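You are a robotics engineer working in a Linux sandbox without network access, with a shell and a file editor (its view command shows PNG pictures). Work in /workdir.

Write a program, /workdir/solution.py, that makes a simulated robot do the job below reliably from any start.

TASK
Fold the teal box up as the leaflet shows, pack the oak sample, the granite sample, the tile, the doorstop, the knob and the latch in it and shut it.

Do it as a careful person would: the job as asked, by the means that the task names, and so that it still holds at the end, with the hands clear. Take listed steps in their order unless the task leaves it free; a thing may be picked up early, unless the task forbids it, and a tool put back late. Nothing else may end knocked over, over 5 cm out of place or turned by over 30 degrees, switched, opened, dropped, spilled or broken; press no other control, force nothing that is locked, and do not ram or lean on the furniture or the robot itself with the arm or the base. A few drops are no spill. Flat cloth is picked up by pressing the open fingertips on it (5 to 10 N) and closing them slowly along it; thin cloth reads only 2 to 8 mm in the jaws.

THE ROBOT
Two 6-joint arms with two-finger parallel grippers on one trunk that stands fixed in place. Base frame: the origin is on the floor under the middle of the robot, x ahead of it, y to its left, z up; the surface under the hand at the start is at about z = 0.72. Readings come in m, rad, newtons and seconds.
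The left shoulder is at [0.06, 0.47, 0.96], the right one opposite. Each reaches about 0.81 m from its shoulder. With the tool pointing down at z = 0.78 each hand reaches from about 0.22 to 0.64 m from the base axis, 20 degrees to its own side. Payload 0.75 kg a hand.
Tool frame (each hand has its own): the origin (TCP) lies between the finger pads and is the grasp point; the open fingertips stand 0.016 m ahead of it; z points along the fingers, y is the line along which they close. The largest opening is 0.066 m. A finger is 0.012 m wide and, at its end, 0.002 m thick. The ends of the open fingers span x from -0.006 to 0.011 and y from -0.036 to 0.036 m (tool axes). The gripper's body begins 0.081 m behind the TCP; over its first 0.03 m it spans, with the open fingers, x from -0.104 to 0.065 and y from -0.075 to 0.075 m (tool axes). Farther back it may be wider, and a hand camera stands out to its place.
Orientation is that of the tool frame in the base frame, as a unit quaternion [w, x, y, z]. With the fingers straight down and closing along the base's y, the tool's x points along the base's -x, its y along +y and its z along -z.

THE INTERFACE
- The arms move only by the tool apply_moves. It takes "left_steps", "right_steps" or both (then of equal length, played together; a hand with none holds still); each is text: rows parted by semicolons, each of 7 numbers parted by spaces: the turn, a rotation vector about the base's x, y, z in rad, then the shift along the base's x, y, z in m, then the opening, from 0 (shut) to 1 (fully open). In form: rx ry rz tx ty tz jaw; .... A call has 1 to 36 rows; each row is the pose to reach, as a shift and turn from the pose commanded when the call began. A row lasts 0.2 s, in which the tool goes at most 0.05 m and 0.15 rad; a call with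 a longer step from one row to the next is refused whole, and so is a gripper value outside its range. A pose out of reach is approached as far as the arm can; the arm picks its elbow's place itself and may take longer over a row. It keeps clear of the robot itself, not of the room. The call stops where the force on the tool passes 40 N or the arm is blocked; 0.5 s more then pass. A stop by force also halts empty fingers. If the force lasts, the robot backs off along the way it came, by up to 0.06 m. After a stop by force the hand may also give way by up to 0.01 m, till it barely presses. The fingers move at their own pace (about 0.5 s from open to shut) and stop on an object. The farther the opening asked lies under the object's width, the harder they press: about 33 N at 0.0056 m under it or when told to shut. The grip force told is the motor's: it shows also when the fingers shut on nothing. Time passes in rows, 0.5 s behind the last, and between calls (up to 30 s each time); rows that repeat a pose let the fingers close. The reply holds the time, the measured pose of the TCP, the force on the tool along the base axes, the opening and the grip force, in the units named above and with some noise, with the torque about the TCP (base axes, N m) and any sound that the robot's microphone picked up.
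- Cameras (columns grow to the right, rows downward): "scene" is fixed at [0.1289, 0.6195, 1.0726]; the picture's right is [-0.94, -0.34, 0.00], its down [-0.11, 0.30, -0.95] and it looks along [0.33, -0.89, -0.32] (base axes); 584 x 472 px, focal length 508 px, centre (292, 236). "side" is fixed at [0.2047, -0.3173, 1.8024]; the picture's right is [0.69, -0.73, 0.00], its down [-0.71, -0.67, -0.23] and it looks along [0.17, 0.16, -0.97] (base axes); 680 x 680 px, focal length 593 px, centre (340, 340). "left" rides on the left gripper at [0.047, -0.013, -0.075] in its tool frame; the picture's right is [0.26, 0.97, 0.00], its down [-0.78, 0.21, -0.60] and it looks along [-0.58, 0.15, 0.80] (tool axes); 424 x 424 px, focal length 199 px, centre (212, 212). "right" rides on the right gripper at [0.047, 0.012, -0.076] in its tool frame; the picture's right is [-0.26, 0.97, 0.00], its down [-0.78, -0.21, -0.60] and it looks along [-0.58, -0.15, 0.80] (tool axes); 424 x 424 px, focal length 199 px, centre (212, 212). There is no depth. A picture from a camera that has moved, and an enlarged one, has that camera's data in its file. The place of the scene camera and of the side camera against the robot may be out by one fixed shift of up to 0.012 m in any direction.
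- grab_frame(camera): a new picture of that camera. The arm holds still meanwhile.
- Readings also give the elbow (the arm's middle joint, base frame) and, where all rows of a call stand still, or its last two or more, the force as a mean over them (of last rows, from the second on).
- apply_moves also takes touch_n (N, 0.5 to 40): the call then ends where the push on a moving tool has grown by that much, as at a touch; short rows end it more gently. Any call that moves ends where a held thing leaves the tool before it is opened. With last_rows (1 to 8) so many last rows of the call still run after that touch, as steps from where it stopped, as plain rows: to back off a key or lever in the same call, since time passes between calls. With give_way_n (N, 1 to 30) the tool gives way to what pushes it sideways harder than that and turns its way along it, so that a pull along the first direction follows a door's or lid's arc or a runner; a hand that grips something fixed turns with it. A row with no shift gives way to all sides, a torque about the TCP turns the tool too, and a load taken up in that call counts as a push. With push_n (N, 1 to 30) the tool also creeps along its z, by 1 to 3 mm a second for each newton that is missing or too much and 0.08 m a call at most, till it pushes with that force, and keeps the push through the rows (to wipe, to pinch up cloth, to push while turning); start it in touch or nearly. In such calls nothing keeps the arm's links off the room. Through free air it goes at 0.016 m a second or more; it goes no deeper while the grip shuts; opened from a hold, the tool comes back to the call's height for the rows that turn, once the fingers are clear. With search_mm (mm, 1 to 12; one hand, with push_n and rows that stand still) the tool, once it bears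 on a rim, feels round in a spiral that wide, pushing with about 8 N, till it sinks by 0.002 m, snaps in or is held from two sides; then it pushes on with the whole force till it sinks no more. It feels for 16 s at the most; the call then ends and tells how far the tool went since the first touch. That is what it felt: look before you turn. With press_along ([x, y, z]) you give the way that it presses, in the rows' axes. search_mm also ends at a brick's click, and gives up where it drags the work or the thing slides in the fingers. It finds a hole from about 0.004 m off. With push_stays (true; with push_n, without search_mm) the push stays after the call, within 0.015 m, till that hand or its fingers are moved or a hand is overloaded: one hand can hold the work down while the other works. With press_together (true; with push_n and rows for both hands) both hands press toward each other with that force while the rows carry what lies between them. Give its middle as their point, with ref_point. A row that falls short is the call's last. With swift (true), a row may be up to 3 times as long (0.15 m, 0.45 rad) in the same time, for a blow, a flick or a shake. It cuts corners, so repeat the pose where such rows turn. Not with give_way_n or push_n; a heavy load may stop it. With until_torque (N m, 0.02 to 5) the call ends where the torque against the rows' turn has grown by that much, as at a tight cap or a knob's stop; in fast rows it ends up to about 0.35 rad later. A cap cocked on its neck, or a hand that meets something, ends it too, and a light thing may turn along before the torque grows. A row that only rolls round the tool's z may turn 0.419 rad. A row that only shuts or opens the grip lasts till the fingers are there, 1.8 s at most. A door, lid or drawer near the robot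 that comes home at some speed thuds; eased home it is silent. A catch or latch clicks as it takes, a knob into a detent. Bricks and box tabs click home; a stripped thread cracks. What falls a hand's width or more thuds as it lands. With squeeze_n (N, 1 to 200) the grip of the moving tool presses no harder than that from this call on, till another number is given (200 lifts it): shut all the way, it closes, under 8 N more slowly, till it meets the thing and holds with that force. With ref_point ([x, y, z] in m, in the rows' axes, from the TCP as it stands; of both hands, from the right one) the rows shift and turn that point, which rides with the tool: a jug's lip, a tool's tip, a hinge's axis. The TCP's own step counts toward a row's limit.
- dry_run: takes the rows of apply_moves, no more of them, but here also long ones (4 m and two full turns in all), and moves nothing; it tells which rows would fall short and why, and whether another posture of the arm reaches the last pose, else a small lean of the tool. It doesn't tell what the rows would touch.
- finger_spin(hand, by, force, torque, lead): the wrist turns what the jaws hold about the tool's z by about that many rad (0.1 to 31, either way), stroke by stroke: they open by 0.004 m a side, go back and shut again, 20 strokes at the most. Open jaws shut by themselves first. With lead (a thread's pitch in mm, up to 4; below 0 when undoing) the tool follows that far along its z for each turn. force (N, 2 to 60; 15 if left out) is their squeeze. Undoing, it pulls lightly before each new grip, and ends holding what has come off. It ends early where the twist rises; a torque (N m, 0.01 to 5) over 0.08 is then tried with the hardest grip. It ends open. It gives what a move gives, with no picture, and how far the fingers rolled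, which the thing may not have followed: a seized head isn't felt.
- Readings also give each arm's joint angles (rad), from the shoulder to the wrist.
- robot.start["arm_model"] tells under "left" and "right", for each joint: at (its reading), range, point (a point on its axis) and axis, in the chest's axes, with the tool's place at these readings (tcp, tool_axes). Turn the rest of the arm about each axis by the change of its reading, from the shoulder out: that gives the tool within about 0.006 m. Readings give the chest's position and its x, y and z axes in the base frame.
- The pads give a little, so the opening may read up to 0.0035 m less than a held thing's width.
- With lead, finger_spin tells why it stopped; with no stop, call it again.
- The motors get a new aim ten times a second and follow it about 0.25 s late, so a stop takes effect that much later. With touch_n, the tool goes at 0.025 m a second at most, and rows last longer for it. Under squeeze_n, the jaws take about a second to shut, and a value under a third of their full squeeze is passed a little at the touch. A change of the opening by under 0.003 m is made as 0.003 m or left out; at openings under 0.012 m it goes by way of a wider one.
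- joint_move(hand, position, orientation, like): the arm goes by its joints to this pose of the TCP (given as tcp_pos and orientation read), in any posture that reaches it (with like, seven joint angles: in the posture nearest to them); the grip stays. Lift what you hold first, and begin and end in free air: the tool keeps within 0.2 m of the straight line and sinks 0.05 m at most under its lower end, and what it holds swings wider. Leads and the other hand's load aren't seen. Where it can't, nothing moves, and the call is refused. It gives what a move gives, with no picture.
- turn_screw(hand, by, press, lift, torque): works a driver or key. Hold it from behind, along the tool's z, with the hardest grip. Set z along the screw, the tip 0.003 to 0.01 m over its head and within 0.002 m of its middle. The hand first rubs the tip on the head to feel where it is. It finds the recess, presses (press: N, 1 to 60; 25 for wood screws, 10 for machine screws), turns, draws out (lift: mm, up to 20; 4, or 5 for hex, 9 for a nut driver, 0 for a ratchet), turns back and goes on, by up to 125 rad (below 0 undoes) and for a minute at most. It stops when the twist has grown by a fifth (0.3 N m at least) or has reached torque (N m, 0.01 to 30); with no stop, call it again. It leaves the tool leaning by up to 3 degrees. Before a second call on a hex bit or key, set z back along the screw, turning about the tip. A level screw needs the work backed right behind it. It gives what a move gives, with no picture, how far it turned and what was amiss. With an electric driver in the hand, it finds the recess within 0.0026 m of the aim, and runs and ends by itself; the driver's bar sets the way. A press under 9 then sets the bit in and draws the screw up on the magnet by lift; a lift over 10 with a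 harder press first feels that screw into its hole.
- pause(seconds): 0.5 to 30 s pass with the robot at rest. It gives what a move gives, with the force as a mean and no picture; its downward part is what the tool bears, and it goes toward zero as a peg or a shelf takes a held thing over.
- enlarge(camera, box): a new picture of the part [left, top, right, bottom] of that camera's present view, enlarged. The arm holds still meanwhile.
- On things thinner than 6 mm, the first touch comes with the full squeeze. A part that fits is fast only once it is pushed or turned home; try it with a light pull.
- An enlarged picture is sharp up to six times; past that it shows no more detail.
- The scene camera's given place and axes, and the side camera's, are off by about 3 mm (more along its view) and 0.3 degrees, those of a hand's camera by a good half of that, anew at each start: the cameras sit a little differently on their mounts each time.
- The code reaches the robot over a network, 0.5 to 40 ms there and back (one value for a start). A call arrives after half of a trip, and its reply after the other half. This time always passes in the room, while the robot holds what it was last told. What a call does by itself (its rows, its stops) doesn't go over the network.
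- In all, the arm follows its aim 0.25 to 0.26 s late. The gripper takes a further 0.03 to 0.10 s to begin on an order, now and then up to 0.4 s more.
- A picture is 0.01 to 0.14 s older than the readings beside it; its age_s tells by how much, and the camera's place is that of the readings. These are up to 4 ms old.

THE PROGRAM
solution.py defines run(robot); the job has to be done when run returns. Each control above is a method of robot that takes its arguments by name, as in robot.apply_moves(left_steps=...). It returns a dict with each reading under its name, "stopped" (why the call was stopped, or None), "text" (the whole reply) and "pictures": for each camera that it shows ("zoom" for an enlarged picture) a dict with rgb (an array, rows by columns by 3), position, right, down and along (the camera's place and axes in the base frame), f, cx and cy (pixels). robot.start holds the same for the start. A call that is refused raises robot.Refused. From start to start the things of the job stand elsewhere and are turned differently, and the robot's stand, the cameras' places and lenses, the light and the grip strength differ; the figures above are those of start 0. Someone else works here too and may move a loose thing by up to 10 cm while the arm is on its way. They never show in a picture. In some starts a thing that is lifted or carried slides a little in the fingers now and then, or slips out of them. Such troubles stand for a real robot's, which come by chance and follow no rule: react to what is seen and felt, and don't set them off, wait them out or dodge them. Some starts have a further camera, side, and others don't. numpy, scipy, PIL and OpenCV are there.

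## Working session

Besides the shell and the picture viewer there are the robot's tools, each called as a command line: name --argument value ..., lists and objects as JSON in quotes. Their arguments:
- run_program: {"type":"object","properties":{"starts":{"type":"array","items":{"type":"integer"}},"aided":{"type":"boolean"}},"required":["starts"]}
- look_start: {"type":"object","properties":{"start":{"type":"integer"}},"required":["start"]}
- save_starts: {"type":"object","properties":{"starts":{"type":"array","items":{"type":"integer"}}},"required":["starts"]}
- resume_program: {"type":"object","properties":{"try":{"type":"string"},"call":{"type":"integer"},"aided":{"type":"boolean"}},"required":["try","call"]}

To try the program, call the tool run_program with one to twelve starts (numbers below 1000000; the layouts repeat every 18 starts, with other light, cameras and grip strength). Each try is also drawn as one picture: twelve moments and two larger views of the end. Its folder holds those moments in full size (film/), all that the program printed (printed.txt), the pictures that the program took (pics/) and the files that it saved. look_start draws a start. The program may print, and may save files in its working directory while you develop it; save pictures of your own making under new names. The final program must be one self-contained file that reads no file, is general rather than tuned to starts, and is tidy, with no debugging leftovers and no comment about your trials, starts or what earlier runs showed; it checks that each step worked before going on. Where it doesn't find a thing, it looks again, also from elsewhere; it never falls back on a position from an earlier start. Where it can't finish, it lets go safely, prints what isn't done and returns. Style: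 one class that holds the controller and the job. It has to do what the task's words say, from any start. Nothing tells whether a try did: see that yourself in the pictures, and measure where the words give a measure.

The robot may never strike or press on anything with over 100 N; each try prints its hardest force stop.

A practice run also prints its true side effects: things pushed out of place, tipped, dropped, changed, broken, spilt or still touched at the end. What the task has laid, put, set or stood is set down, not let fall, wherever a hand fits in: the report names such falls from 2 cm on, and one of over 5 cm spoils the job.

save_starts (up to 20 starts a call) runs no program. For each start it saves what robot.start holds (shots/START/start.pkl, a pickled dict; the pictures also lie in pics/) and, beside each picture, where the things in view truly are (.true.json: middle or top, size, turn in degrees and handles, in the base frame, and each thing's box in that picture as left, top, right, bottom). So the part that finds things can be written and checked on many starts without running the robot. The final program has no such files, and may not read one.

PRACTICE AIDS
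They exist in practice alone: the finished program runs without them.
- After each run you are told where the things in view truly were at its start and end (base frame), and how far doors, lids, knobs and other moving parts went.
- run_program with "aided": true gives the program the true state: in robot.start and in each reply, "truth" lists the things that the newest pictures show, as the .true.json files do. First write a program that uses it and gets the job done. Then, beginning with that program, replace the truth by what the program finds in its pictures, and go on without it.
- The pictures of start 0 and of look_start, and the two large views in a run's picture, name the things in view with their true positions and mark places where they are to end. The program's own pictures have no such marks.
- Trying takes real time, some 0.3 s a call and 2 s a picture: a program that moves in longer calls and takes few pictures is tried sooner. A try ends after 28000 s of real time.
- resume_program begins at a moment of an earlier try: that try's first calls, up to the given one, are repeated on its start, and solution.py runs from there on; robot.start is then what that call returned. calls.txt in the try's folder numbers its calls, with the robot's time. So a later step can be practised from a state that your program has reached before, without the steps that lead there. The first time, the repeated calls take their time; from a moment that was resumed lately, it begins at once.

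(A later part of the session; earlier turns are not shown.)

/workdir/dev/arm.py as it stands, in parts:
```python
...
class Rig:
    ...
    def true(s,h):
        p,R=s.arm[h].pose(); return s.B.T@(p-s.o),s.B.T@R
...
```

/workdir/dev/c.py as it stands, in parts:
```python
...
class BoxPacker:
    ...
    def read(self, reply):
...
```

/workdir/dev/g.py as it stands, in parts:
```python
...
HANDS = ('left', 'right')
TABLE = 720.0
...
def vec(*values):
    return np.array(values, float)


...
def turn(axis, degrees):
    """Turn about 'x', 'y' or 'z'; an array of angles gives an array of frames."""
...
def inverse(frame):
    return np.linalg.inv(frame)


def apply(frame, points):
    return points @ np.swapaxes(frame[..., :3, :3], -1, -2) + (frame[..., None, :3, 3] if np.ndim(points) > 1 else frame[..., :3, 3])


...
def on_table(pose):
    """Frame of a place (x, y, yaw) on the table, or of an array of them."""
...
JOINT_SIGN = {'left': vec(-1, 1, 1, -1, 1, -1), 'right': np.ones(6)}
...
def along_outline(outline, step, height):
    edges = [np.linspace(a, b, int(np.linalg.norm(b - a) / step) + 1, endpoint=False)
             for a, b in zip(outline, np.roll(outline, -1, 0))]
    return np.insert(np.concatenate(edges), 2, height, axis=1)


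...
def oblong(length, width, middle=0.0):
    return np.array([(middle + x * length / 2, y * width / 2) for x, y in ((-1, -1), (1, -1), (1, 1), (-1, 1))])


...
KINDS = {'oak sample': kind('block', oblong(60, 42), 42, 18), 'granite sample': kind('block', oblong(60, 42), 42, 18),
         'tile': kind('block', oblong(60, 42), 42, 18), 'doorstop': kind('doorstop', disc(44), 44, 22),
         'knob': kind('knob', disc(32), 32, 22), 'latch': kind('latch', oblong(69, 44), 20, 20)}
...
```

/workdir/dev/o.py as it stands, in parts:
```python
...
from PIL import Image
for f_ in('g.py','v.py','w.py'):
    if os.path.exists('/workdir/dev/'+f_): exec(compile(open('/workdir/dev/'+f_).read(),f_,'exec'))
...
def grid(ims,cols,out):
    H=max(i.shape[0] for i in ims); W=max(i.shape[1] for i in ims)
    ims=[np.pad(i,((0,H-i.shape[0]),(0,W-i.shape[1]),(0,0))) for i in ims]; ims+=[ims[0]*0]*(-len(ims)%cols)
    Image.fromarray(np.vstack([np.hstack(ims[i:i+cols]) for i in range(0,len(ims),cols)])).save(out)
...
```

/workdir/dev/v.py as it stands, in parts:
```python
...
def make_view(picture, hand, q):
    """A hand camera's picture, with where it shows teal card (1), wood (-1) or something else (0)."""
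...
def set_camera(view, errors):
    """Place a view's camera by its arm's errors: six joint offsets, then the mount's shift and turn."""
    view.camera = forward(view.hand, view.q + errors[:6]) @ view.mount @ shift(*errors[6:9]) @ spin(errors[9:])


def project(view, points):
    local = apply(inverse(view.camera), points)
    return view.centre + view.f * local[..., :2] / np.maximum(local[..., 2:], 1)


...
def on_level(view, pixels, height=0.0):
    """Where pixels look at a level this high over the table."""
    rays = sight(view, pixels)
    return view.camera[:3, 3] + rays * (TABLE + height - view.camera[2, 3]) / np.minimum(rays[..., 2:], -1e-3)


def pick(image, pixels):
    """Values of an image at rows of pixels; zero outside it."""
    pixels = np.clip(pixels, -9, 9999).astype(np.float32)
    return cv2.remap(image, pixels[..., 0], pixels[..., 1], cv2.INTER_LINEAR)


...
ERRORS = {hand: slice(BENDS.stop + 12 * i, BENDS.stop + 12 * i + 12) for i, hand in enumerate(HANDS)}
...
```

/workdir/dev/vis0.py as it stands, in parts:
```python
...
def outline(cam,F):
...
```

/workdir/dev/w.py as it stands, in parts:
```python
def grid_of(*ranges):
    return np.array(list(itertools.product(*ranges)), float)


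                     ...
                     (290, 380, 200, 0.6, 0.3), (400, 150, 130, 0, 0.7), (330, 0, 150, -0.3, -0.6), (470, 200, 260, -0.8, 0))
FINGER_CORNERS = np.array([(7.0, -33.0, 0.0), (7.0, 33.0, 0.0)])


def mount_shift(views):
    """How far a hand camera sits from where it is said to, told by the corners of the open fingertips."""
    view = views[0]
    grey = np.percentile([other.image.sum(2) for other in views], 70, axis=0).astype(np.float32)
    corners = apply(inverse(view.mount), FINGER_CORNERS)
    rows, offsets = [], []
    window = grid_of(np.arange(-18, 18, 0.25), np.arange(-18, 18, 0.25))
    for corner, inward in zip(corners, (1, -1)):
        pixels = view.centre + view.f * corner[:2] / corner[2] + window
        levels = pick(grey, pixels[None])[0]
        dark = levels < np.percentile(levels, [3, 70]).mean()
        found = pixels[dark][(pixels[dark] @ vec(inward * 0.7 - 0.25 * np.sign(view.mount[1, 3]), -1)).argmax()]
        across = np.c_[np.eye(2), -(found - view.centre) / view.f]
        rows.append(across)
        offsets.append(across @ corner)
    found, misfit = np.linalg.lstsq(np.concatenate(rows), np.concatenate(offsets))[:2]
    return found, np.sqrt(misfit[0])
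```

```bash
cd /workdir/dev; sed -i 's/FINGER_CORNERS = np.array(\[(7.0, -33.0, 0.0), (7.0, 33.0, 0.0)\])/FINGER_CORNERS = np.array([(6.5, -33.0, 0.0), (6.5, 33.0, 0.0)])/' w.py; cat > t7.py <<'EOF'
exec(open('/workdir/dev/o.py').read())
ims=[]
for st in(6,17):
    D=pickle.load(open(f'/workdir/runs/044_start{st}/log.pkl','rb')); S=D['state']
    views=[make_view(p,h,q) for h,q,p in D['log']]
    for v,(h,q,p) in zip(views,D['log']): set_camera(v,S[ERRORS[v.hand]]); v.rgb=p['rgb']
    for n,t in D['tt'].items():
        g=np.stack(np.meshgrid(np.arange(-50,50,.72),np.arange(50,-50,-.72)),-1); P=apply(on_table((t['centre'][0]*1e3,t['centre'][1]*1e3,t['yaw'])),np.insert(g,2,18,-1))
        c=[(v.camera[2,3]-720)**2*0+np.linalg.norm(v.camera[:3,3]-P[70,70])**2/(v.camera[2,3]-738) if (lambda u:(u>20).all() and u[0]<404 and u[1]<140)(project(v,P[70,70])) else 1e9 for v in views]
        for i in np.argsort(c)[:2]:
            im=pick(views[i].rgb,project(views[i],P))
            for a in (-30,30): cv2.line(im,(int(69+a/.72),0),(int(69+a/.72),6),(255,0,0))
            ims.append(im)
        print(n,t.get('size'),end=';')
grid(ims,12,'/workdir/v/a.png')
EOF
python3 t7.py
```

```text
oak sample [0.06, 0.042, 0.018];granite sample [0.06, 0.042, 0.018];tile [0.06, 0.042, 0.018];doorstop [0.044, 0.044, 0.022];knob [0.032, 0.032, 0.022];latch [0.069, 0.044, 0.02];oak sample [0.06, 0.042, 0.018];granite sample [0.06, 0.042, 0.018];tile [0.06, 0.042, 0.018];doorstop [0.044, 0.044, 0.022];knob [0.032, 0.032, 0.022];latch [0.069, 0.044, 0.02];
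```

View /workdir/v/a.png

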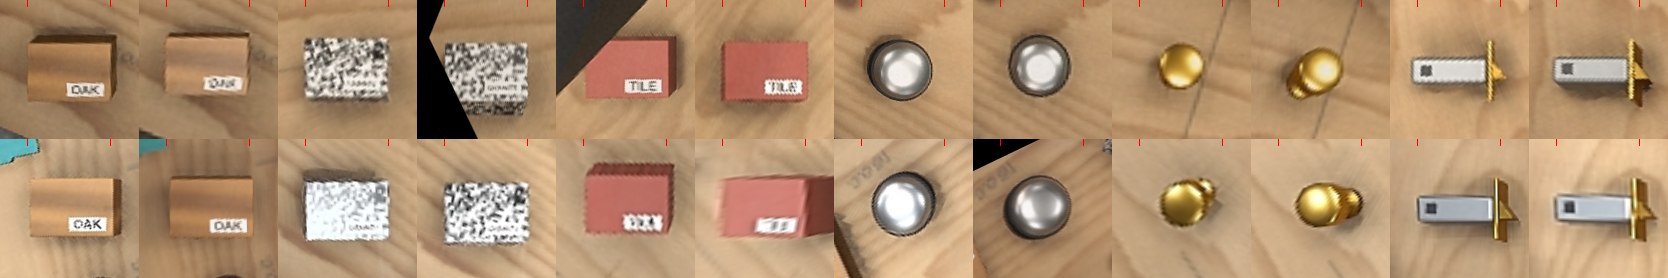

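```bash
cd /workdir/dev; cat > i.py <<'EOF'


# ---------------------------------------------------------------- seeing the things and the leaflet
GREY, RED, YELLOW, BROWN, WHITE = range(5)
MAP_STEP = 1.5


def colours(view):
    """How grey, red, yellow, brown and white each pixel is, judged against the wood of the table."""
    logs = np.log(view.image + 8)
    wood = np.median(logs[view.shows < 0], axis=0) if (view.shows < 0).sum() > 2000 else np.log((200, 162, 120))
    red, green, blue = np.moveaxis(logs - wood, -1, 0)
    u, v = red - green, green - blue
    deep, card = 1.5 * u + 2.2 * v, view.shows > 0
    grey = np.clip((-deep - 0.35) / 0.3, 0, 1) * (u > -0.5)
    layers = [grey, (u - 0.75 * v - 0.15) / 0.2, (v - 1.45 * u - 0.2) / 0.25 * (v > 0), deep / 0.35,
              grey * np.clip((green + 0.25) / 0.2, 0, 1)]
    return [(np.clip(layer, 0, 1) * ~card).astype(np.float32) for layer in layers]


def patch(layer, weight, length, width, middle=(0, 0), round_=False, margin=9.0):
    """Points that should have a colour, and points round them that should not: x, y, layer, weight."""
    points = grid_of(*(np.arange(-60, 61, 3.0),) * 2)
    beyond = np.linalg.norm(points, axis=1) - length / 2 if round_ else (np.abs(points) - (length / 2, width / 2)).max(1)
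    parts = ((points[beyond < -0.5], weight), (points[(beyond > 0.5) & (beyond < margin)], -weight))
    return np.concatenate([np.c_[part + middle, np.tile((layer, share / len(part)), (len(part), 1))] for part, share in parts])


# What each thing looks like from above, and at which height that is best seen.
LOOKS = {'tile': (9, patch(RED, 1.1, 60, 42)), 'granite sample': (9, patch(GREY, 1, 60, 42)),
         'doorstop': (9, patch(GREY, 1, 44, 44, round_=True)),
         'latch': (9, np.r_[patch(GREY, 0.65, 54, 18, (-7, 0)), patch(YELLOW, 0.6, 8, 44, (23, 0))]),
         'knob': (13, patch(YELLOW, 1, 32, 32, round_=True)),
         'oak sample': (18, np.r_[patch(WHITE, 0.9, 26, 10, (11.5, -13), margin=6), patch(BROWN, 0.8, 60, 42)])}


def colour_map(views, low, high, height):
    """The views' colours on a level over the table; what is grey and runs out of a view is left out of it."""
    cells = np.stack(np.meshgrid(*(np.arange(a, b, MAP_STEP) for a, b in zip(low, high)), TABLE + height), -1)[:, :, 0]
    total, weights = np.zeros((5, *cells.shape[:2]), np.float32), np.full(cells.shape[:2], 1e-9, np.float32)
    for view in views:
        pixels = project(view, cells)
        layers = np.array([pick(layer, pixels) for layer in view.colours])
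        known = pick(view.known, pixels)
        down = view.camera[:3, 3] - cells
        known *= (down[..., 2] / np.linalg.norm(down, axis=-1)) ** 6
        total += layers * known
        weights += known
    return total / np.maximum(weights, 0.05)


def prepare(view):
    view.colours = colours(view)
    grey = cv2.morphologyEx((view.colours[GREY] > 0.5).astype(np.uint8), cv2.MORPH_OPEN, np.ones((3, 3)))
    labels = cv2.connectedComponents(np.pad(grey, 1, constant_values=1))[1][1:-1, 1:-1]
    view.known = cv2.erode((labels != 1).astype(np.float32), np.ones((5, 5)), borderValue=0)
    return view


def likeness(layers, low, look, places):
    scores = np.zeros(len(places))
    for layer in np.unique(look[:, 2]).astype(int):
        part = look[look[:, 2] == layer]
        for rows in np.array_split(np.arange(len(places)), len(places) // 4000 + 1):
            points = apply(on_table(places[rows]), part[:, :3] * (1, 1, 0))
            scores[rows] += pick(layers[layer], (points[..., :2] - low) / MAP_STEP) @ part[:, 3]
    return scores


def find_things(views, names, low, high):
    """Place and likeness of each of these things within a part of the table."""
    maps = {height: colour_map(views, low, high, height) for height in {LOOKS[name][0] for name in names}}
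    found = {}
    for name in names:
        height, look = LOOKS[name]
        layers = maps[height]
        marks = cv2.blur(layers[int(look[0, 2])], (7, 7))[::4, ::4]
        seeds = np.argwhere(marks > 0.45)[:, ::-1] * 4 * MAP_STEP + low
        for other, (place, score) in found.items():
            seeds = seeds[(np.linalg.norm(seeds - place[:2], axis=1) > KINDS[other].radius * 0.8) | (score < 0.45)]
        if len(seeds) == 0:
            continue
        turns = range(0, 360, 15) if KINDS[name].shape in ('block', 'latch') else [0]
        middle = look[(look[:, 2] == look[0, 2]) & (look[:, 3] > 0)][:, :2].mean(0)
        places = np.concatenate([np.c_[seeds - turn('z', yaw)[:2, :2] @ middle, [yaw] * len(seeds)] for yaw in turns])
        for step in (2.0, 0.7):
            place = places[likeness(layers, low, look, places).argmax()]
            places = place + step * grid_of(range(-4, 5), range(-4, 5), range(-8, 9, 2) if len(turns) > 1 else [0])
        scores = likeness(layers, low, look, places)
        found[name] = places[scores > scores.max() - 0.01].mean(0), scores.max()
    return found


def find_leaflet(views):
    """Frame of the middle of the leaflet's foot, and how well the pictures bear it out."""
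    sheet = grid_of(range(8, 130, 30), range(-195, 196, 26))
    beside = np.r_[grid_of([-10, -25], range(-195, 196, 13)), grid_of([8, 38, 68], [-245, -235, -225, 225, 235, 245])]
    points = np.r_[sheet, beside]
    points = np.c_[points, np.maximum(points[:, 0], 0) / 0.73]
    weights = np.r_[np.ones(len(sheet)), -np.ones(len(beside))] / len(sheet)
    places = grid_of(range(450, 800, 15), range(-500, 400, 25), range(-30, 31, 6))
    for step in (1.0, 0.3, None):
        scores = 0
        for view in views:
            merit = view.colours[WHITE] - 0.5 * (view.shows < 0)
            scores = scores + pick(merit, project(view, apply(on_table(places), points))) @ weights
        place = places[scores.argmax()]
        if step:
            places = place + step * grid_of(range(-15, 16, 5), range(-32, 33, 8), range(-6, 7, 2))
    return place, scores.max()
EOF
sed -i "s/for f_ in('g.py','v.py','w.py')/for f_ in('g.py','v.py','w.py','i.py')/" o.py
cat > t8.py <<'EOF'
exec(open('/workdir/dev/o.py').read())
def err(n,p,tp):
    d=p-tp; m={'block':180,'latch':360}.get(KINDS[n].shape); d[2]=(d[2]+m/2)%m-m/2 if m else 0; return d
ims=[]
for st in(6,17):
    D=pickle.load(open(f'/workdir/runs/044_start{st}/log.pkl','rb')); S=D['state']
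    views=[prepare(make_view(p,h,q)) for h,q,p in D['log']]
    for v in views: set_camera(v,S[ERRORS[v.hand]])
    t0=time.time(); F=find_things(views,list(LOOKS),vec(170,-400),vec(760,480)); print(time.time()-t0)
    for n,(p,s) in F.items(): t=D['tt'][n]; print(n,err(n,p,vec(t['centre'][0]*1e3,t['centre'][1]*1e3,t['yaw'])),round(s,2),end='; ')
    t0=time.time(); print(find_leaflet([v for v in views if v.hand=='right'][:5]),time.time()-t0)
    m=colour_map(views,vec(170,-400),vec(760,480),12); ims+=[(np.dstack([m[RED],m[YELLOW],m[GREY]])*255).astype('u1'),(np.dstack([m[BROWN],m[WHITE],m[WHITE]])*255).astype('u1')]
grid(ims,4,'/workdir/v/a.png')
EOF
python3 t8.py
```

```text
1.0983386039733887
tile [ 0.8  0.9 -1.1] 0.71; granite sample [3.8 1.8 0.5] 0.94; doorstop [-1.   0.1  0. ] 0.8; latch [ 0.9 -0.2  0.1] 0.77; knob [2.3 0.9 0. ] 0.61; oak sample [ 3.1  1.1 -1.2] 0.71; (array([662. , -87.8,  -2. ]), np.float64(3.1337563242064794)) 0.3328585624694824
1.121443748474121
tile [-3.2 -5.   1.1] 0.85; granite sample [-0.7 -1.2  0.4] 0.91; doorstop [-2.4  0.   0. ] 0.84; latch [ 0.1 -2.1 -1. ] 0.74; knob [ 0.8 -2.6  0. ] 0.67; oak sample [-2.5 -0.9  0. ] 0.99; (array([ 658.5, -322.6,   -0.8]), np.float64(2.0484046727198804)) 0.31501221656799316
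```

View /workdir/v/a.png

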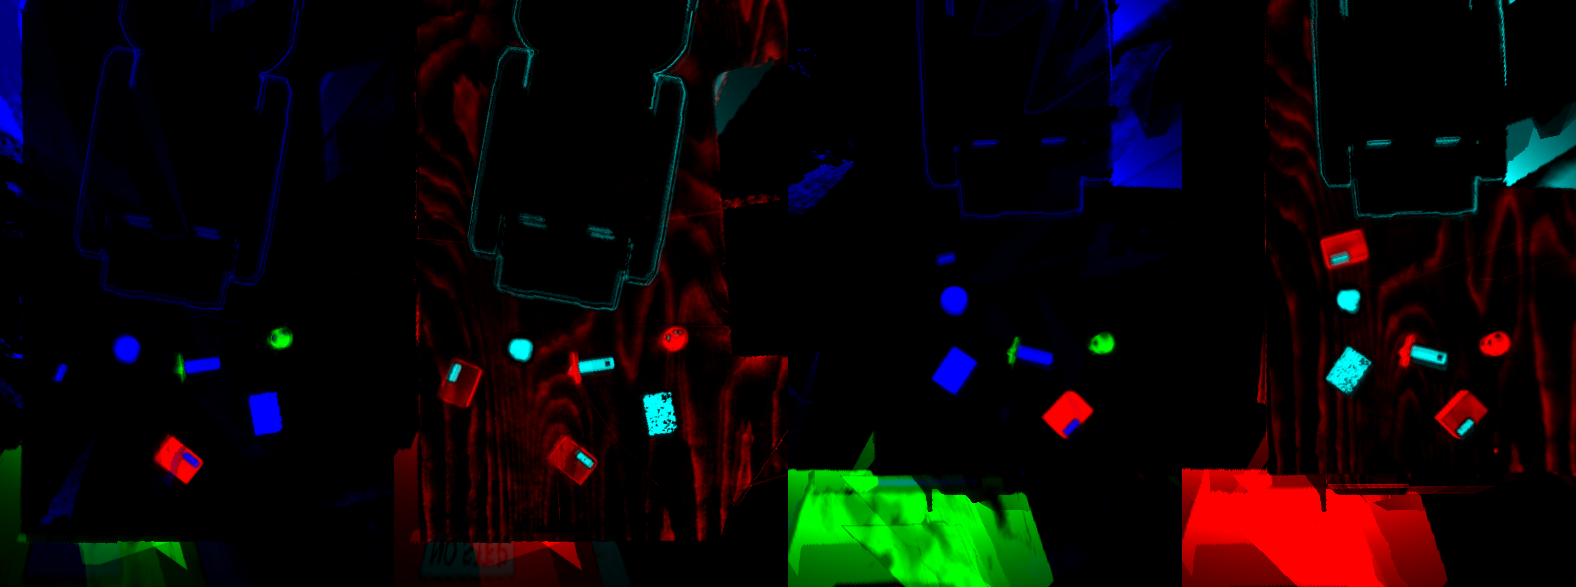

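```bash
cd /workdir/dev
python3 - <<'EOF'
s=open('i.py').read()
s=s.replace("'tile': (9, patch(RED, 1.1, 60, 42))","'tile': (12, np.r_[patch(RED, 1, 60, 42), patch(RED, -0.12, 26, 10, (11.5, -13), margin=4)])")
open('i.py','w').write(s)
EOF
cat > t9.py <<'EOF'
exec(open('/workdir/dev/o.py').read())
def err(n,p,tp):
    d=p-tp; m={'block':180,'latch':360}.get(KINDS[n].shape); d[2]=(d[2]+m/2)%m-m/2 if m else 0; return d
SC={n:[] for n in LOOKS}
for st in list(range(36))+[1000,5003]:
    s0=pickle.load(open(f'/workdir/shots/{st}/start.pkl','rb')); hand='left'
    v=prepare(make_view(s0['pictures'][hand],hand,np.delete(s0[hand+'_joint angles'],2)*JOINT_SIGN[hand]))
    T={x['name']:x for f in glob.glob(f'/workdir/shots/{st}/pics/*left.true.json') for x in (lambda j:j if isinstance(j,list) else j['things'])(json.load(open(f)))}
    F=find_things([v],list(LOOKS),vec(150,-300),vec(780,500)); out=''
    for n in LOOKS:
        p,s=F.get(n,(None,0)); t=T.get(n); vis=False; hit=False
        if t:
            b=t['box']; k=v.known[max(int(b[1]),0):int(b[3]),max(int(b[0]),0):int(b[2])]; vis=k.size and k.mean()>.97 and min(b)>3 and max(b)<420
            if p is not None: u=project(v,vec(*p[:2],730)); hit=np.linalg.norm(u-vec(b[0]+b[2],b[1]+b[3])/2)<6
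        if vis and hit: SC[n].append(s)
        elif vis: out+=f' MISS {n} {s:.2f}'
        elif not hit and s>.3: out+=f' false {n} {s:.2f} {p[:2].round()}'
    if out: print(st,out)
for n,s in SC.items(): print(n,len(s),np.round(np.percentile(s,[0,10,50,100]),2).tolist())
EOF
python3 t9.py
```

```text
Traceback (most recent call last):
  File "/workdir/dev/t9.py", line 13, in <module>
    b=t['box']; k=v.known[max(int(b[1]),0):int(b[3]),max(int(b[0]),0):int(b[2])]; vis=k.size and k.mean()>.97 and min(b)>3 and max(b)<420
      ~^^^^^^^
KeyError: 'box'
```

```bash
cd /workdir/dev; head -c 500 ../shots/3/pics/*left.true.json
```

```text
{"time_s": 0.0, "things": [{"name": "teal box", "centre": [0.367, -0.092, 0.721], "size": [0.193, 0.203, 0.003], "yaw": -158.0, "tilt": 0, "foot_top_z": [0.72, 0.723]}, {"name": "oak sample", "centre": [0.277, 0.293, 0.729], "size": [0.06, 0.042, 0.018], "yaw": 31.0, "tilt": 0, "foot_top_z": [0.72, 0.738], "box": [116, 0, 149, 10]}, {"name": "teal box inside", "top": [0.368, -0.094, 0.723], "size": [0.166, 0.166], "yaw": -158.0}, {"name": "granite sample", "centre": [0.437, 0.394, 0.729], "size"
```

```bash
cd /workdir/dev; sed -i "s/        if t:/        if t and 'box' in t:/" t9.py; python3 t9.py
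```

```text
0  false knob 0.52 [404. 477.]
1  MISS latch 0.30 false knob 0.55 [448. 408.] false oak sample 0.46 [538.  85.]
3  false oak sample 0.47 [395. 422.]
4  false granite sample 0.46 [355. -23.] MISS latch 0.17
5  false doorstop 0.46 [399. 112.] MISS latch 0.54
6  false doorstop 0.45 [467. 143.]
7  false knob 0.68 [420. 483.]
8  false granite sample 0.35 [550.  50.]
9  MISS oak sample 0.82
10  MISS oak sample 0.78
11  false granite sample 0.51 [262.  16.] MISS doorstop 0.43 MISS knob 0.59
12  MISS oak sample 0.78
13  false doorstop 0.45 [521. 171.] false oak sample 0.85 [309. 200.]
14  MISS oak sample 0.83
15  false knob 0.58 [376. 417.] false oak sample 0.43 [450.  70.]
16  false granite sample 0.52 [266. 160.] MISS doorstop 0.46 MISS latch 0.57
18  false knob 0.50 [430. 439.]
19  MISS latch 0.20 false knob 0.56 [457. 383.] false oak sample 0.47 [540.  84.]
20  false doorstop 0.43 [325. -94.] MISS latch 0.63
21  false oak sample 0.85 [307. 299.]
22  MISS oak sample 0.85
23  false granite sample 0.52 [396. 112.] MISS latch 0.25
24  false oak sample 0.49 [532. 208.]
25  false knob 0.67 [349. 487.]
26  false granite sample 0.53 [486. 242.] MISS doorstop 0.46 false oak sample 0.46 [521.  77.]
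27  MISS oak sample 0.84
28  false doorstop 0.39 [672. -24.] false latch 0.31 [651. 230.] false oak sample 0.71 [644. 220.]
29  MISS knob 0.69
30  false doorstop 0.43 [307. 185.] false oak sample 0.56 [736. -10.]
31  false oak sample 0.83 [307. 204.]
34  MISS knob 0.54
1000  MISS oak sample 0.74
tile 32 [0.4, 0.71, 0.81, 0.92]
granite sample 27 [0.66, 0.79, 0.96, 1.0]
doorstop 18 [0.75, 0.77, 0.8, 0.88]
latch 20 [0.44, 0.59, 0.88, 1.04]
knob 26 [0.56, 0.59, 0.66, 0.83]
oak sample 17 [0.8, 0.88, 0.95, 1.22]
```

```bash
cd /workdir/dev; python3 - <<'EOF'
s=open('i.py').read()
s=s.replace("""    grey = cv2.morphologyEx((view.colours[GREY] > 0.5).astype(np.uint8), cv2.MORPH_OPEN, np.ones((3, 3)))
    labels = cv2.connectedComponents(np.pad(grey, 1, constant_values=1))[1][1:-1, 1:-1]""","""    other = (view.colours[GREY] + view.colours[YELLOW] > 0.5) | (view.image.max(2) < 40)
    other = cv2.morphologyEx(other.astype(np.uint8), cv2.MORPH_OPEN, np.ones((3, 3)))
    labels = cv2.connectedComponents(np.pad(other, 1, constant_values=1))[1][1:-1, 1:-1]""")
open('i.py','w').write(s)
EOF
cat > t10.py <<'EOF'
exec(open('/workdir/dev/o.py').read())
ims=[]
for st,n in [(9,'oak sample'),(10,'oak sample'),(12,'oak sample'),(14,'oak sample'),(22,'oak sample'),(29,'knob'),(34,'knob'),(1,'latch'),(19,'latch'),(4,'latch')]:
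    s0=pickle.load(open(f'/workdir/shots/{st}/start.pkl','rb')); hand='left'
    v=prepare(make_view(s0['pictures'][hand],hand,np.delete(s0[hand+'_joint angles'],2)*JOINT_SIGN[hand]))
    T={x['name']:x for f in glob.glob(f'/workdir/shots/{st}/pics/*left.true.json') for x in json.load(open(f))['things']}
    b=T[n]['box']; c=on_level(v,vec(b[0]+b[2],b[1]+b[3])/2,10)[:2]
    F=find_things([v],[n],c-70,c+70); m=colour_map([v],c-70,c+70,LOOKS[n][0])
    cells=np.stack(np.meshgrid(*(np.arange(a-70,a+70,MAP_STEP) for a in c),TABLE+LOOKS[n][0]),-1)[:,:,0]
    col=[pick(s0['pictures'][hand]['rgb'],project(v,cells)),(np.dstack([np.maximum(m[BROWN],0),m[YELLOW],m[GREY]])*255).astype('u1')]
    col=[cv2.resize(np.ascontiguousarray(i),(170,170)) for i in col]
    if n in F:
        P=(apply(on_table(F[n][0]),np.c_[KINDS[n].outline,np.zeros(len(KINDS[n].outline))])[:,:2]-c+70)/140*170
        cv2.polylines(col[1],[P.astype('i')],True,(255,255,255)); cv2.putText(col[1],'%.2f'%F[n][1],(3,14),0,.5,(255,255,0),1)
    ims.append(np.vstack(col))
grid(ims,10,'/workdir/v/a.png')
EOF
python3 t10.py
```

```text
(no output)
```

View /workdir/v/a.png

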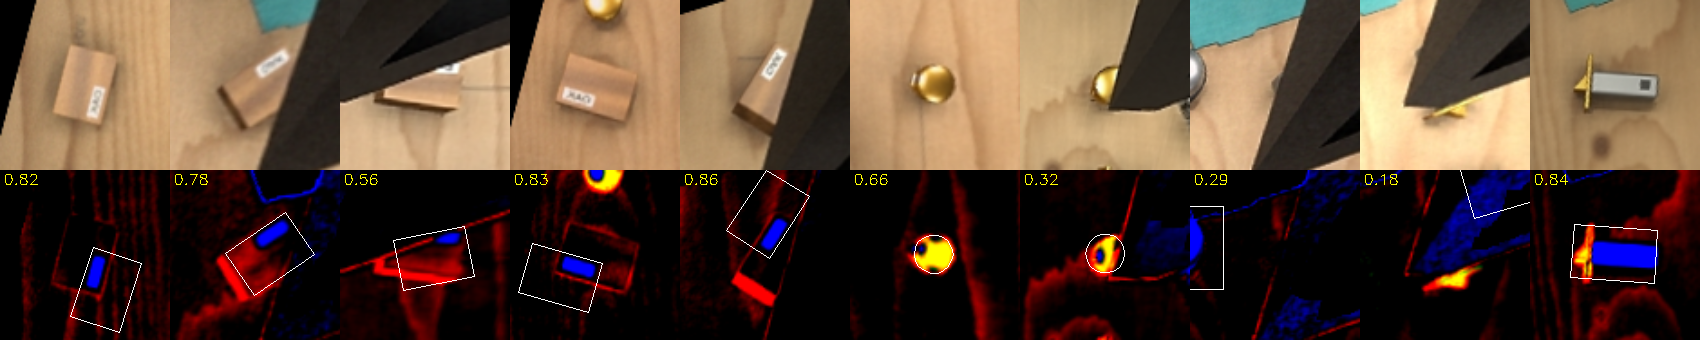

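```bash
cd /workdir/dev; python3 - <<'EOF'
s=open('i.py').read()
s=s.replace("GREY, RED, YELLOW, BROWN, WHITE = range(5)","GREY, RED, YELLOW, RUDDY, WHITE, EDGY = range(6)")
s=s.replace('''"""How grey, red, yellow, brown and white each pixel is, judged against the wood of the table."""''','''"""How grey, red, yellow, ruddy, white and edgy each pixel is, judged against the wood of the table."""''')
s=s.replace("""    deep, card = 1.5 * u + 2.2 * v, view.shows > 0
    grey = np.clip((-deep - 0.35) / 0.3, 0, 1) * (u > -0.5)
    layers = [grey, (u - 0.75 * v - 0.15) / 0.2, (v - 1.45 * u - 0.2) / 0.25 * (v > 0), deep / 0.35,
              grey * np.clip((green + 0.25) / 0.2, 0, 1)]
    return [(np.clip(layer, 0, 1) * ~card).astype(np.float32) for layer in layers]""","""    grey = np.clip((-1.5 * u - 2.2 * v - 0.35) / 0.3, 0, 1) * (u > -0.5)
    slope = np.linalg.norm(np.gradient(logs, axis=(0, 1)), axis=0).max(2)
    layers = [grey, (u - 0.75 * v - 0.15) / 0.2, (v - 1.45 * u - 0.2) / 0.25 * (v > 0), (u - 0.6 * v - 0.01) / 0.06,
              grey * np.clip((green + 0.25) / 0.2, 0, 1)]
    return [(np.clip(layer, 0, 1) * (view.shows <= 0)).astype(np.float32) for layer in layers] \\
        + [np.clip(slope / 0.06, 0, 1).astype(np.float32)]""")
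a=s.index("# What each thing looks"); b=s.index("def colour_map")
s=s[:a]+'''def contour(weight, outline):
    points = along_outline(outline, 3, EDGY)
    return np.c_[points, np.full(len(points), weight / len(points))]


# What each thing looks like from above, and at which height that is best seen. A good match scores about one.
LABEL = (26, 10, (11.5, -13))
LOOKS = {'tile': (14, np.r_[patch(RED, 1.2, 60, 42), patch(RED, -0.1, *LABEL, margin=4)]),
         'granite sample': (9, patch(GREY, 1, 60, 42)),
         'doorstop': (9, patch(GREY, 1.1, 44, 44, round_=True)),
         'latch': (9, np.r_[patch(GREY, 0.6, 54, 18, (-7, 0)), patch(YELLOW, 0.8, 8, 44, (23, 0))]),
         'knob': (13, patch(YELLOW, 1.35, 32, 32, round_=True)),
         'oak sample': (18, np.r_[patch(WHITE, 0.5, *LABEL, margin=6), patch(RUDDY, 0.4, 60, 42), patch(RED, -0.8, 60, 42),
                                  contour(0.35, oblong(60, 42))])}
LIKE_ENOUGH = 0.6


'''+s[b:]
s=s.replace("np.zeros((5, *cells.shape[:2])","np.zeros((6, *cells.shape[:2])")
s=s.replace("def prepare(view):","def prepare(view, fingers):")
s=s.replace("> 0.5) | (view.image.max(2) < 40)","> 0.5) | fingers")
s=s.replace("""            seeds = seeds[(np.linalg.norm(seeds - place[:2], axis=1) > KINDS[other].radius * 0.8) | (score < 0.45)]""","""            seeds = seeds[np.abs(apply(inverse(on_table(place)), np.insert(seeds, 2, 0, 1))[:, :2] / KINDS[other].outline.max(0)).max(1) > 1]""")
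s=s.replace("""        found[name] = places[scores > scores.max() - 0.01].mean(0), scores.max()""","""        if scores.max() > LIKE_ENOUGH:
            found[name] = places[scores > scores.max() - 0.01].mean(0), scores.max()""")
open('i.py','w').write(s)
s=open('w.py').read()
s=s.replace('''def mount_shift(views):
    """How far a hand camera sits from where it is said to, told by the corners of the open fingertips."""
    view = views[0]
    grey = np.percentile([other.image.sum(2) for other in views], 70, axis=0).astype(np.float32)
''','''def usual_grey(views):
    """What stays dark in all of a hand's pictures is its own fingers."""
    return np.percentile([view.image.sum(2) for view in views], 70, axis=0).astype(np.float32)


def finger_mask(grey):
    dark = cv2.morphologyEx((grey < 0.5 * np.median(grey[:100])).astype(np.uint8), cv2.MORPH_OPEN, np.ones((3, 3)))
    dark[:130] = 0
    return cv2.dilate(dark, np.ones((3, 3))) > 0


def mount_shift(view, grey):
    """How far a hand camera sits from where it is said to, told by the corners of the open fingertips."""
''')
open('w.py','w').write(s)
s=open('t9.py').read()
s=s.replace("v=prepare(make_view(s0['pictures'][hand],hand,np.delete(s0[hand+'_joint angles'],2)*JOINT_SIGN[hand]))","v=make_view(s0['pictures'][hand],hand,np.delete(s0[hand+'_joint angles'],2)*JOINT_SIGN[hand]); prepare(v,finger_mask(usual_grey([v])))").replace("SC={","LIKE_ENOUGH=.5\nSC={")
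open('t9.py','w').write(s)
s=open('t8.py').read()
s=s.replace("views=[prepare(make_view(p,h,q)) for h,q,p in D['log']]","views=[make_view(p,h,q) for h,q,p in D['log']]; M={h:finger_mask(usual_grey([v for v in views if v.hand==h])) for h in HANDS}; [prepare(v,M[v.hand]) for v in views]").replace("m[BROWN],m[WHITE],m[WHITE]","m[RUDDY],m[WHITE],m[EDGY]").replace("grid(ims,4","ims+=[np.dstack([M[h]*255]*3).astype('u1') for h in HANDS]; grid([cv2.resize(i,None,fx=.6,fy=.6) for i in ims],6")
open('t8.py','w').write(s)
EOF
python3 t9.py; python3 t8.py
```

```text
1  false oak sample 0.52 [541.  81.]
5  false doorstop 0.51 [399. 112.] MISS latch 0.00
9  false granite sample 0.50 [436.  -0.] MISS doorstop 0.00
11  false granite sample 0.51 [262.  16.] MISS doorstop 0.00 MISS latch 0.59
12  false oak sample 0.73 [658. 173.]
15  false oak sample 0.52 [449.  75.]
16  false granite sample 0.52 [266. 160.] MISS doorstop 0.51 MISS latch 0.00
17  MISS oak sample 0.74
20  MISS latch 0.58
21  false oak sample 0.80 [275. 312.]
22  false oak sample 0.64 [481. -31.]
23  false granite sample 0.52 [396. 112.] MISS latch 0.00
24  false oak sample 0.56 [548. 214.]
26  false granite sample 0.53 [486. 242.] MISS doorstop 0.00
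30  false oak sample 0.76 [646. 165.]
34  false granite sample 0.51 [260. 161.] MISS doorstop 0.00
1000  false granite sample 0.56 [328.  58.] MISS doorstop 0.00
tile 29 [0.78, 0.85, 0.98, 1.08]
granite sample 22 [0.77, 0.91, 0.97, 1.0]
doorstop 14 [0.83, 0.85, 0.89, 0.97]
latch 16 [0.54, 0.79, 0.93, 1.13]
knob 26 [0.73, 0.8, 0.89, 1.12]
oak sample 20 [0.79, 0.81, 0.87, 0.98]
1.5203919410705566
tile [ 0.9  0.9 -0.3] 0.95; granite sample [3.9 1.8 0.4] 0.97; doorstop [-1.   0.1  0. ] 0.88; latch [ 0.8 -0.3  0.7] 0.82; knob [2.1 1.1 0. ] 0.82; oak sample [2.3 1.4 0.5] 0.76; (array([662. , -87.8,  -2. ]), np.float64(3.1337563242064794)) 0.3695793151855469
1.587043285369873
tile [-5.7 -5.6  2. ] 0.95; granite sample [-0.6 -1.3  0.3] 0.94; doorstop [-2.4  0.   0. ] 0.93; latch [-0.2 -2.1 -0.9] 0.81; knob [ 0.6 -2.5  0. ] 0.91; oak sample [-2.1 -0.5  1.2] 0.79; (array([ 658.5, -322.6,   -0.8]), np.float64(2.0484046727198804)) 0.3260209560394287
```

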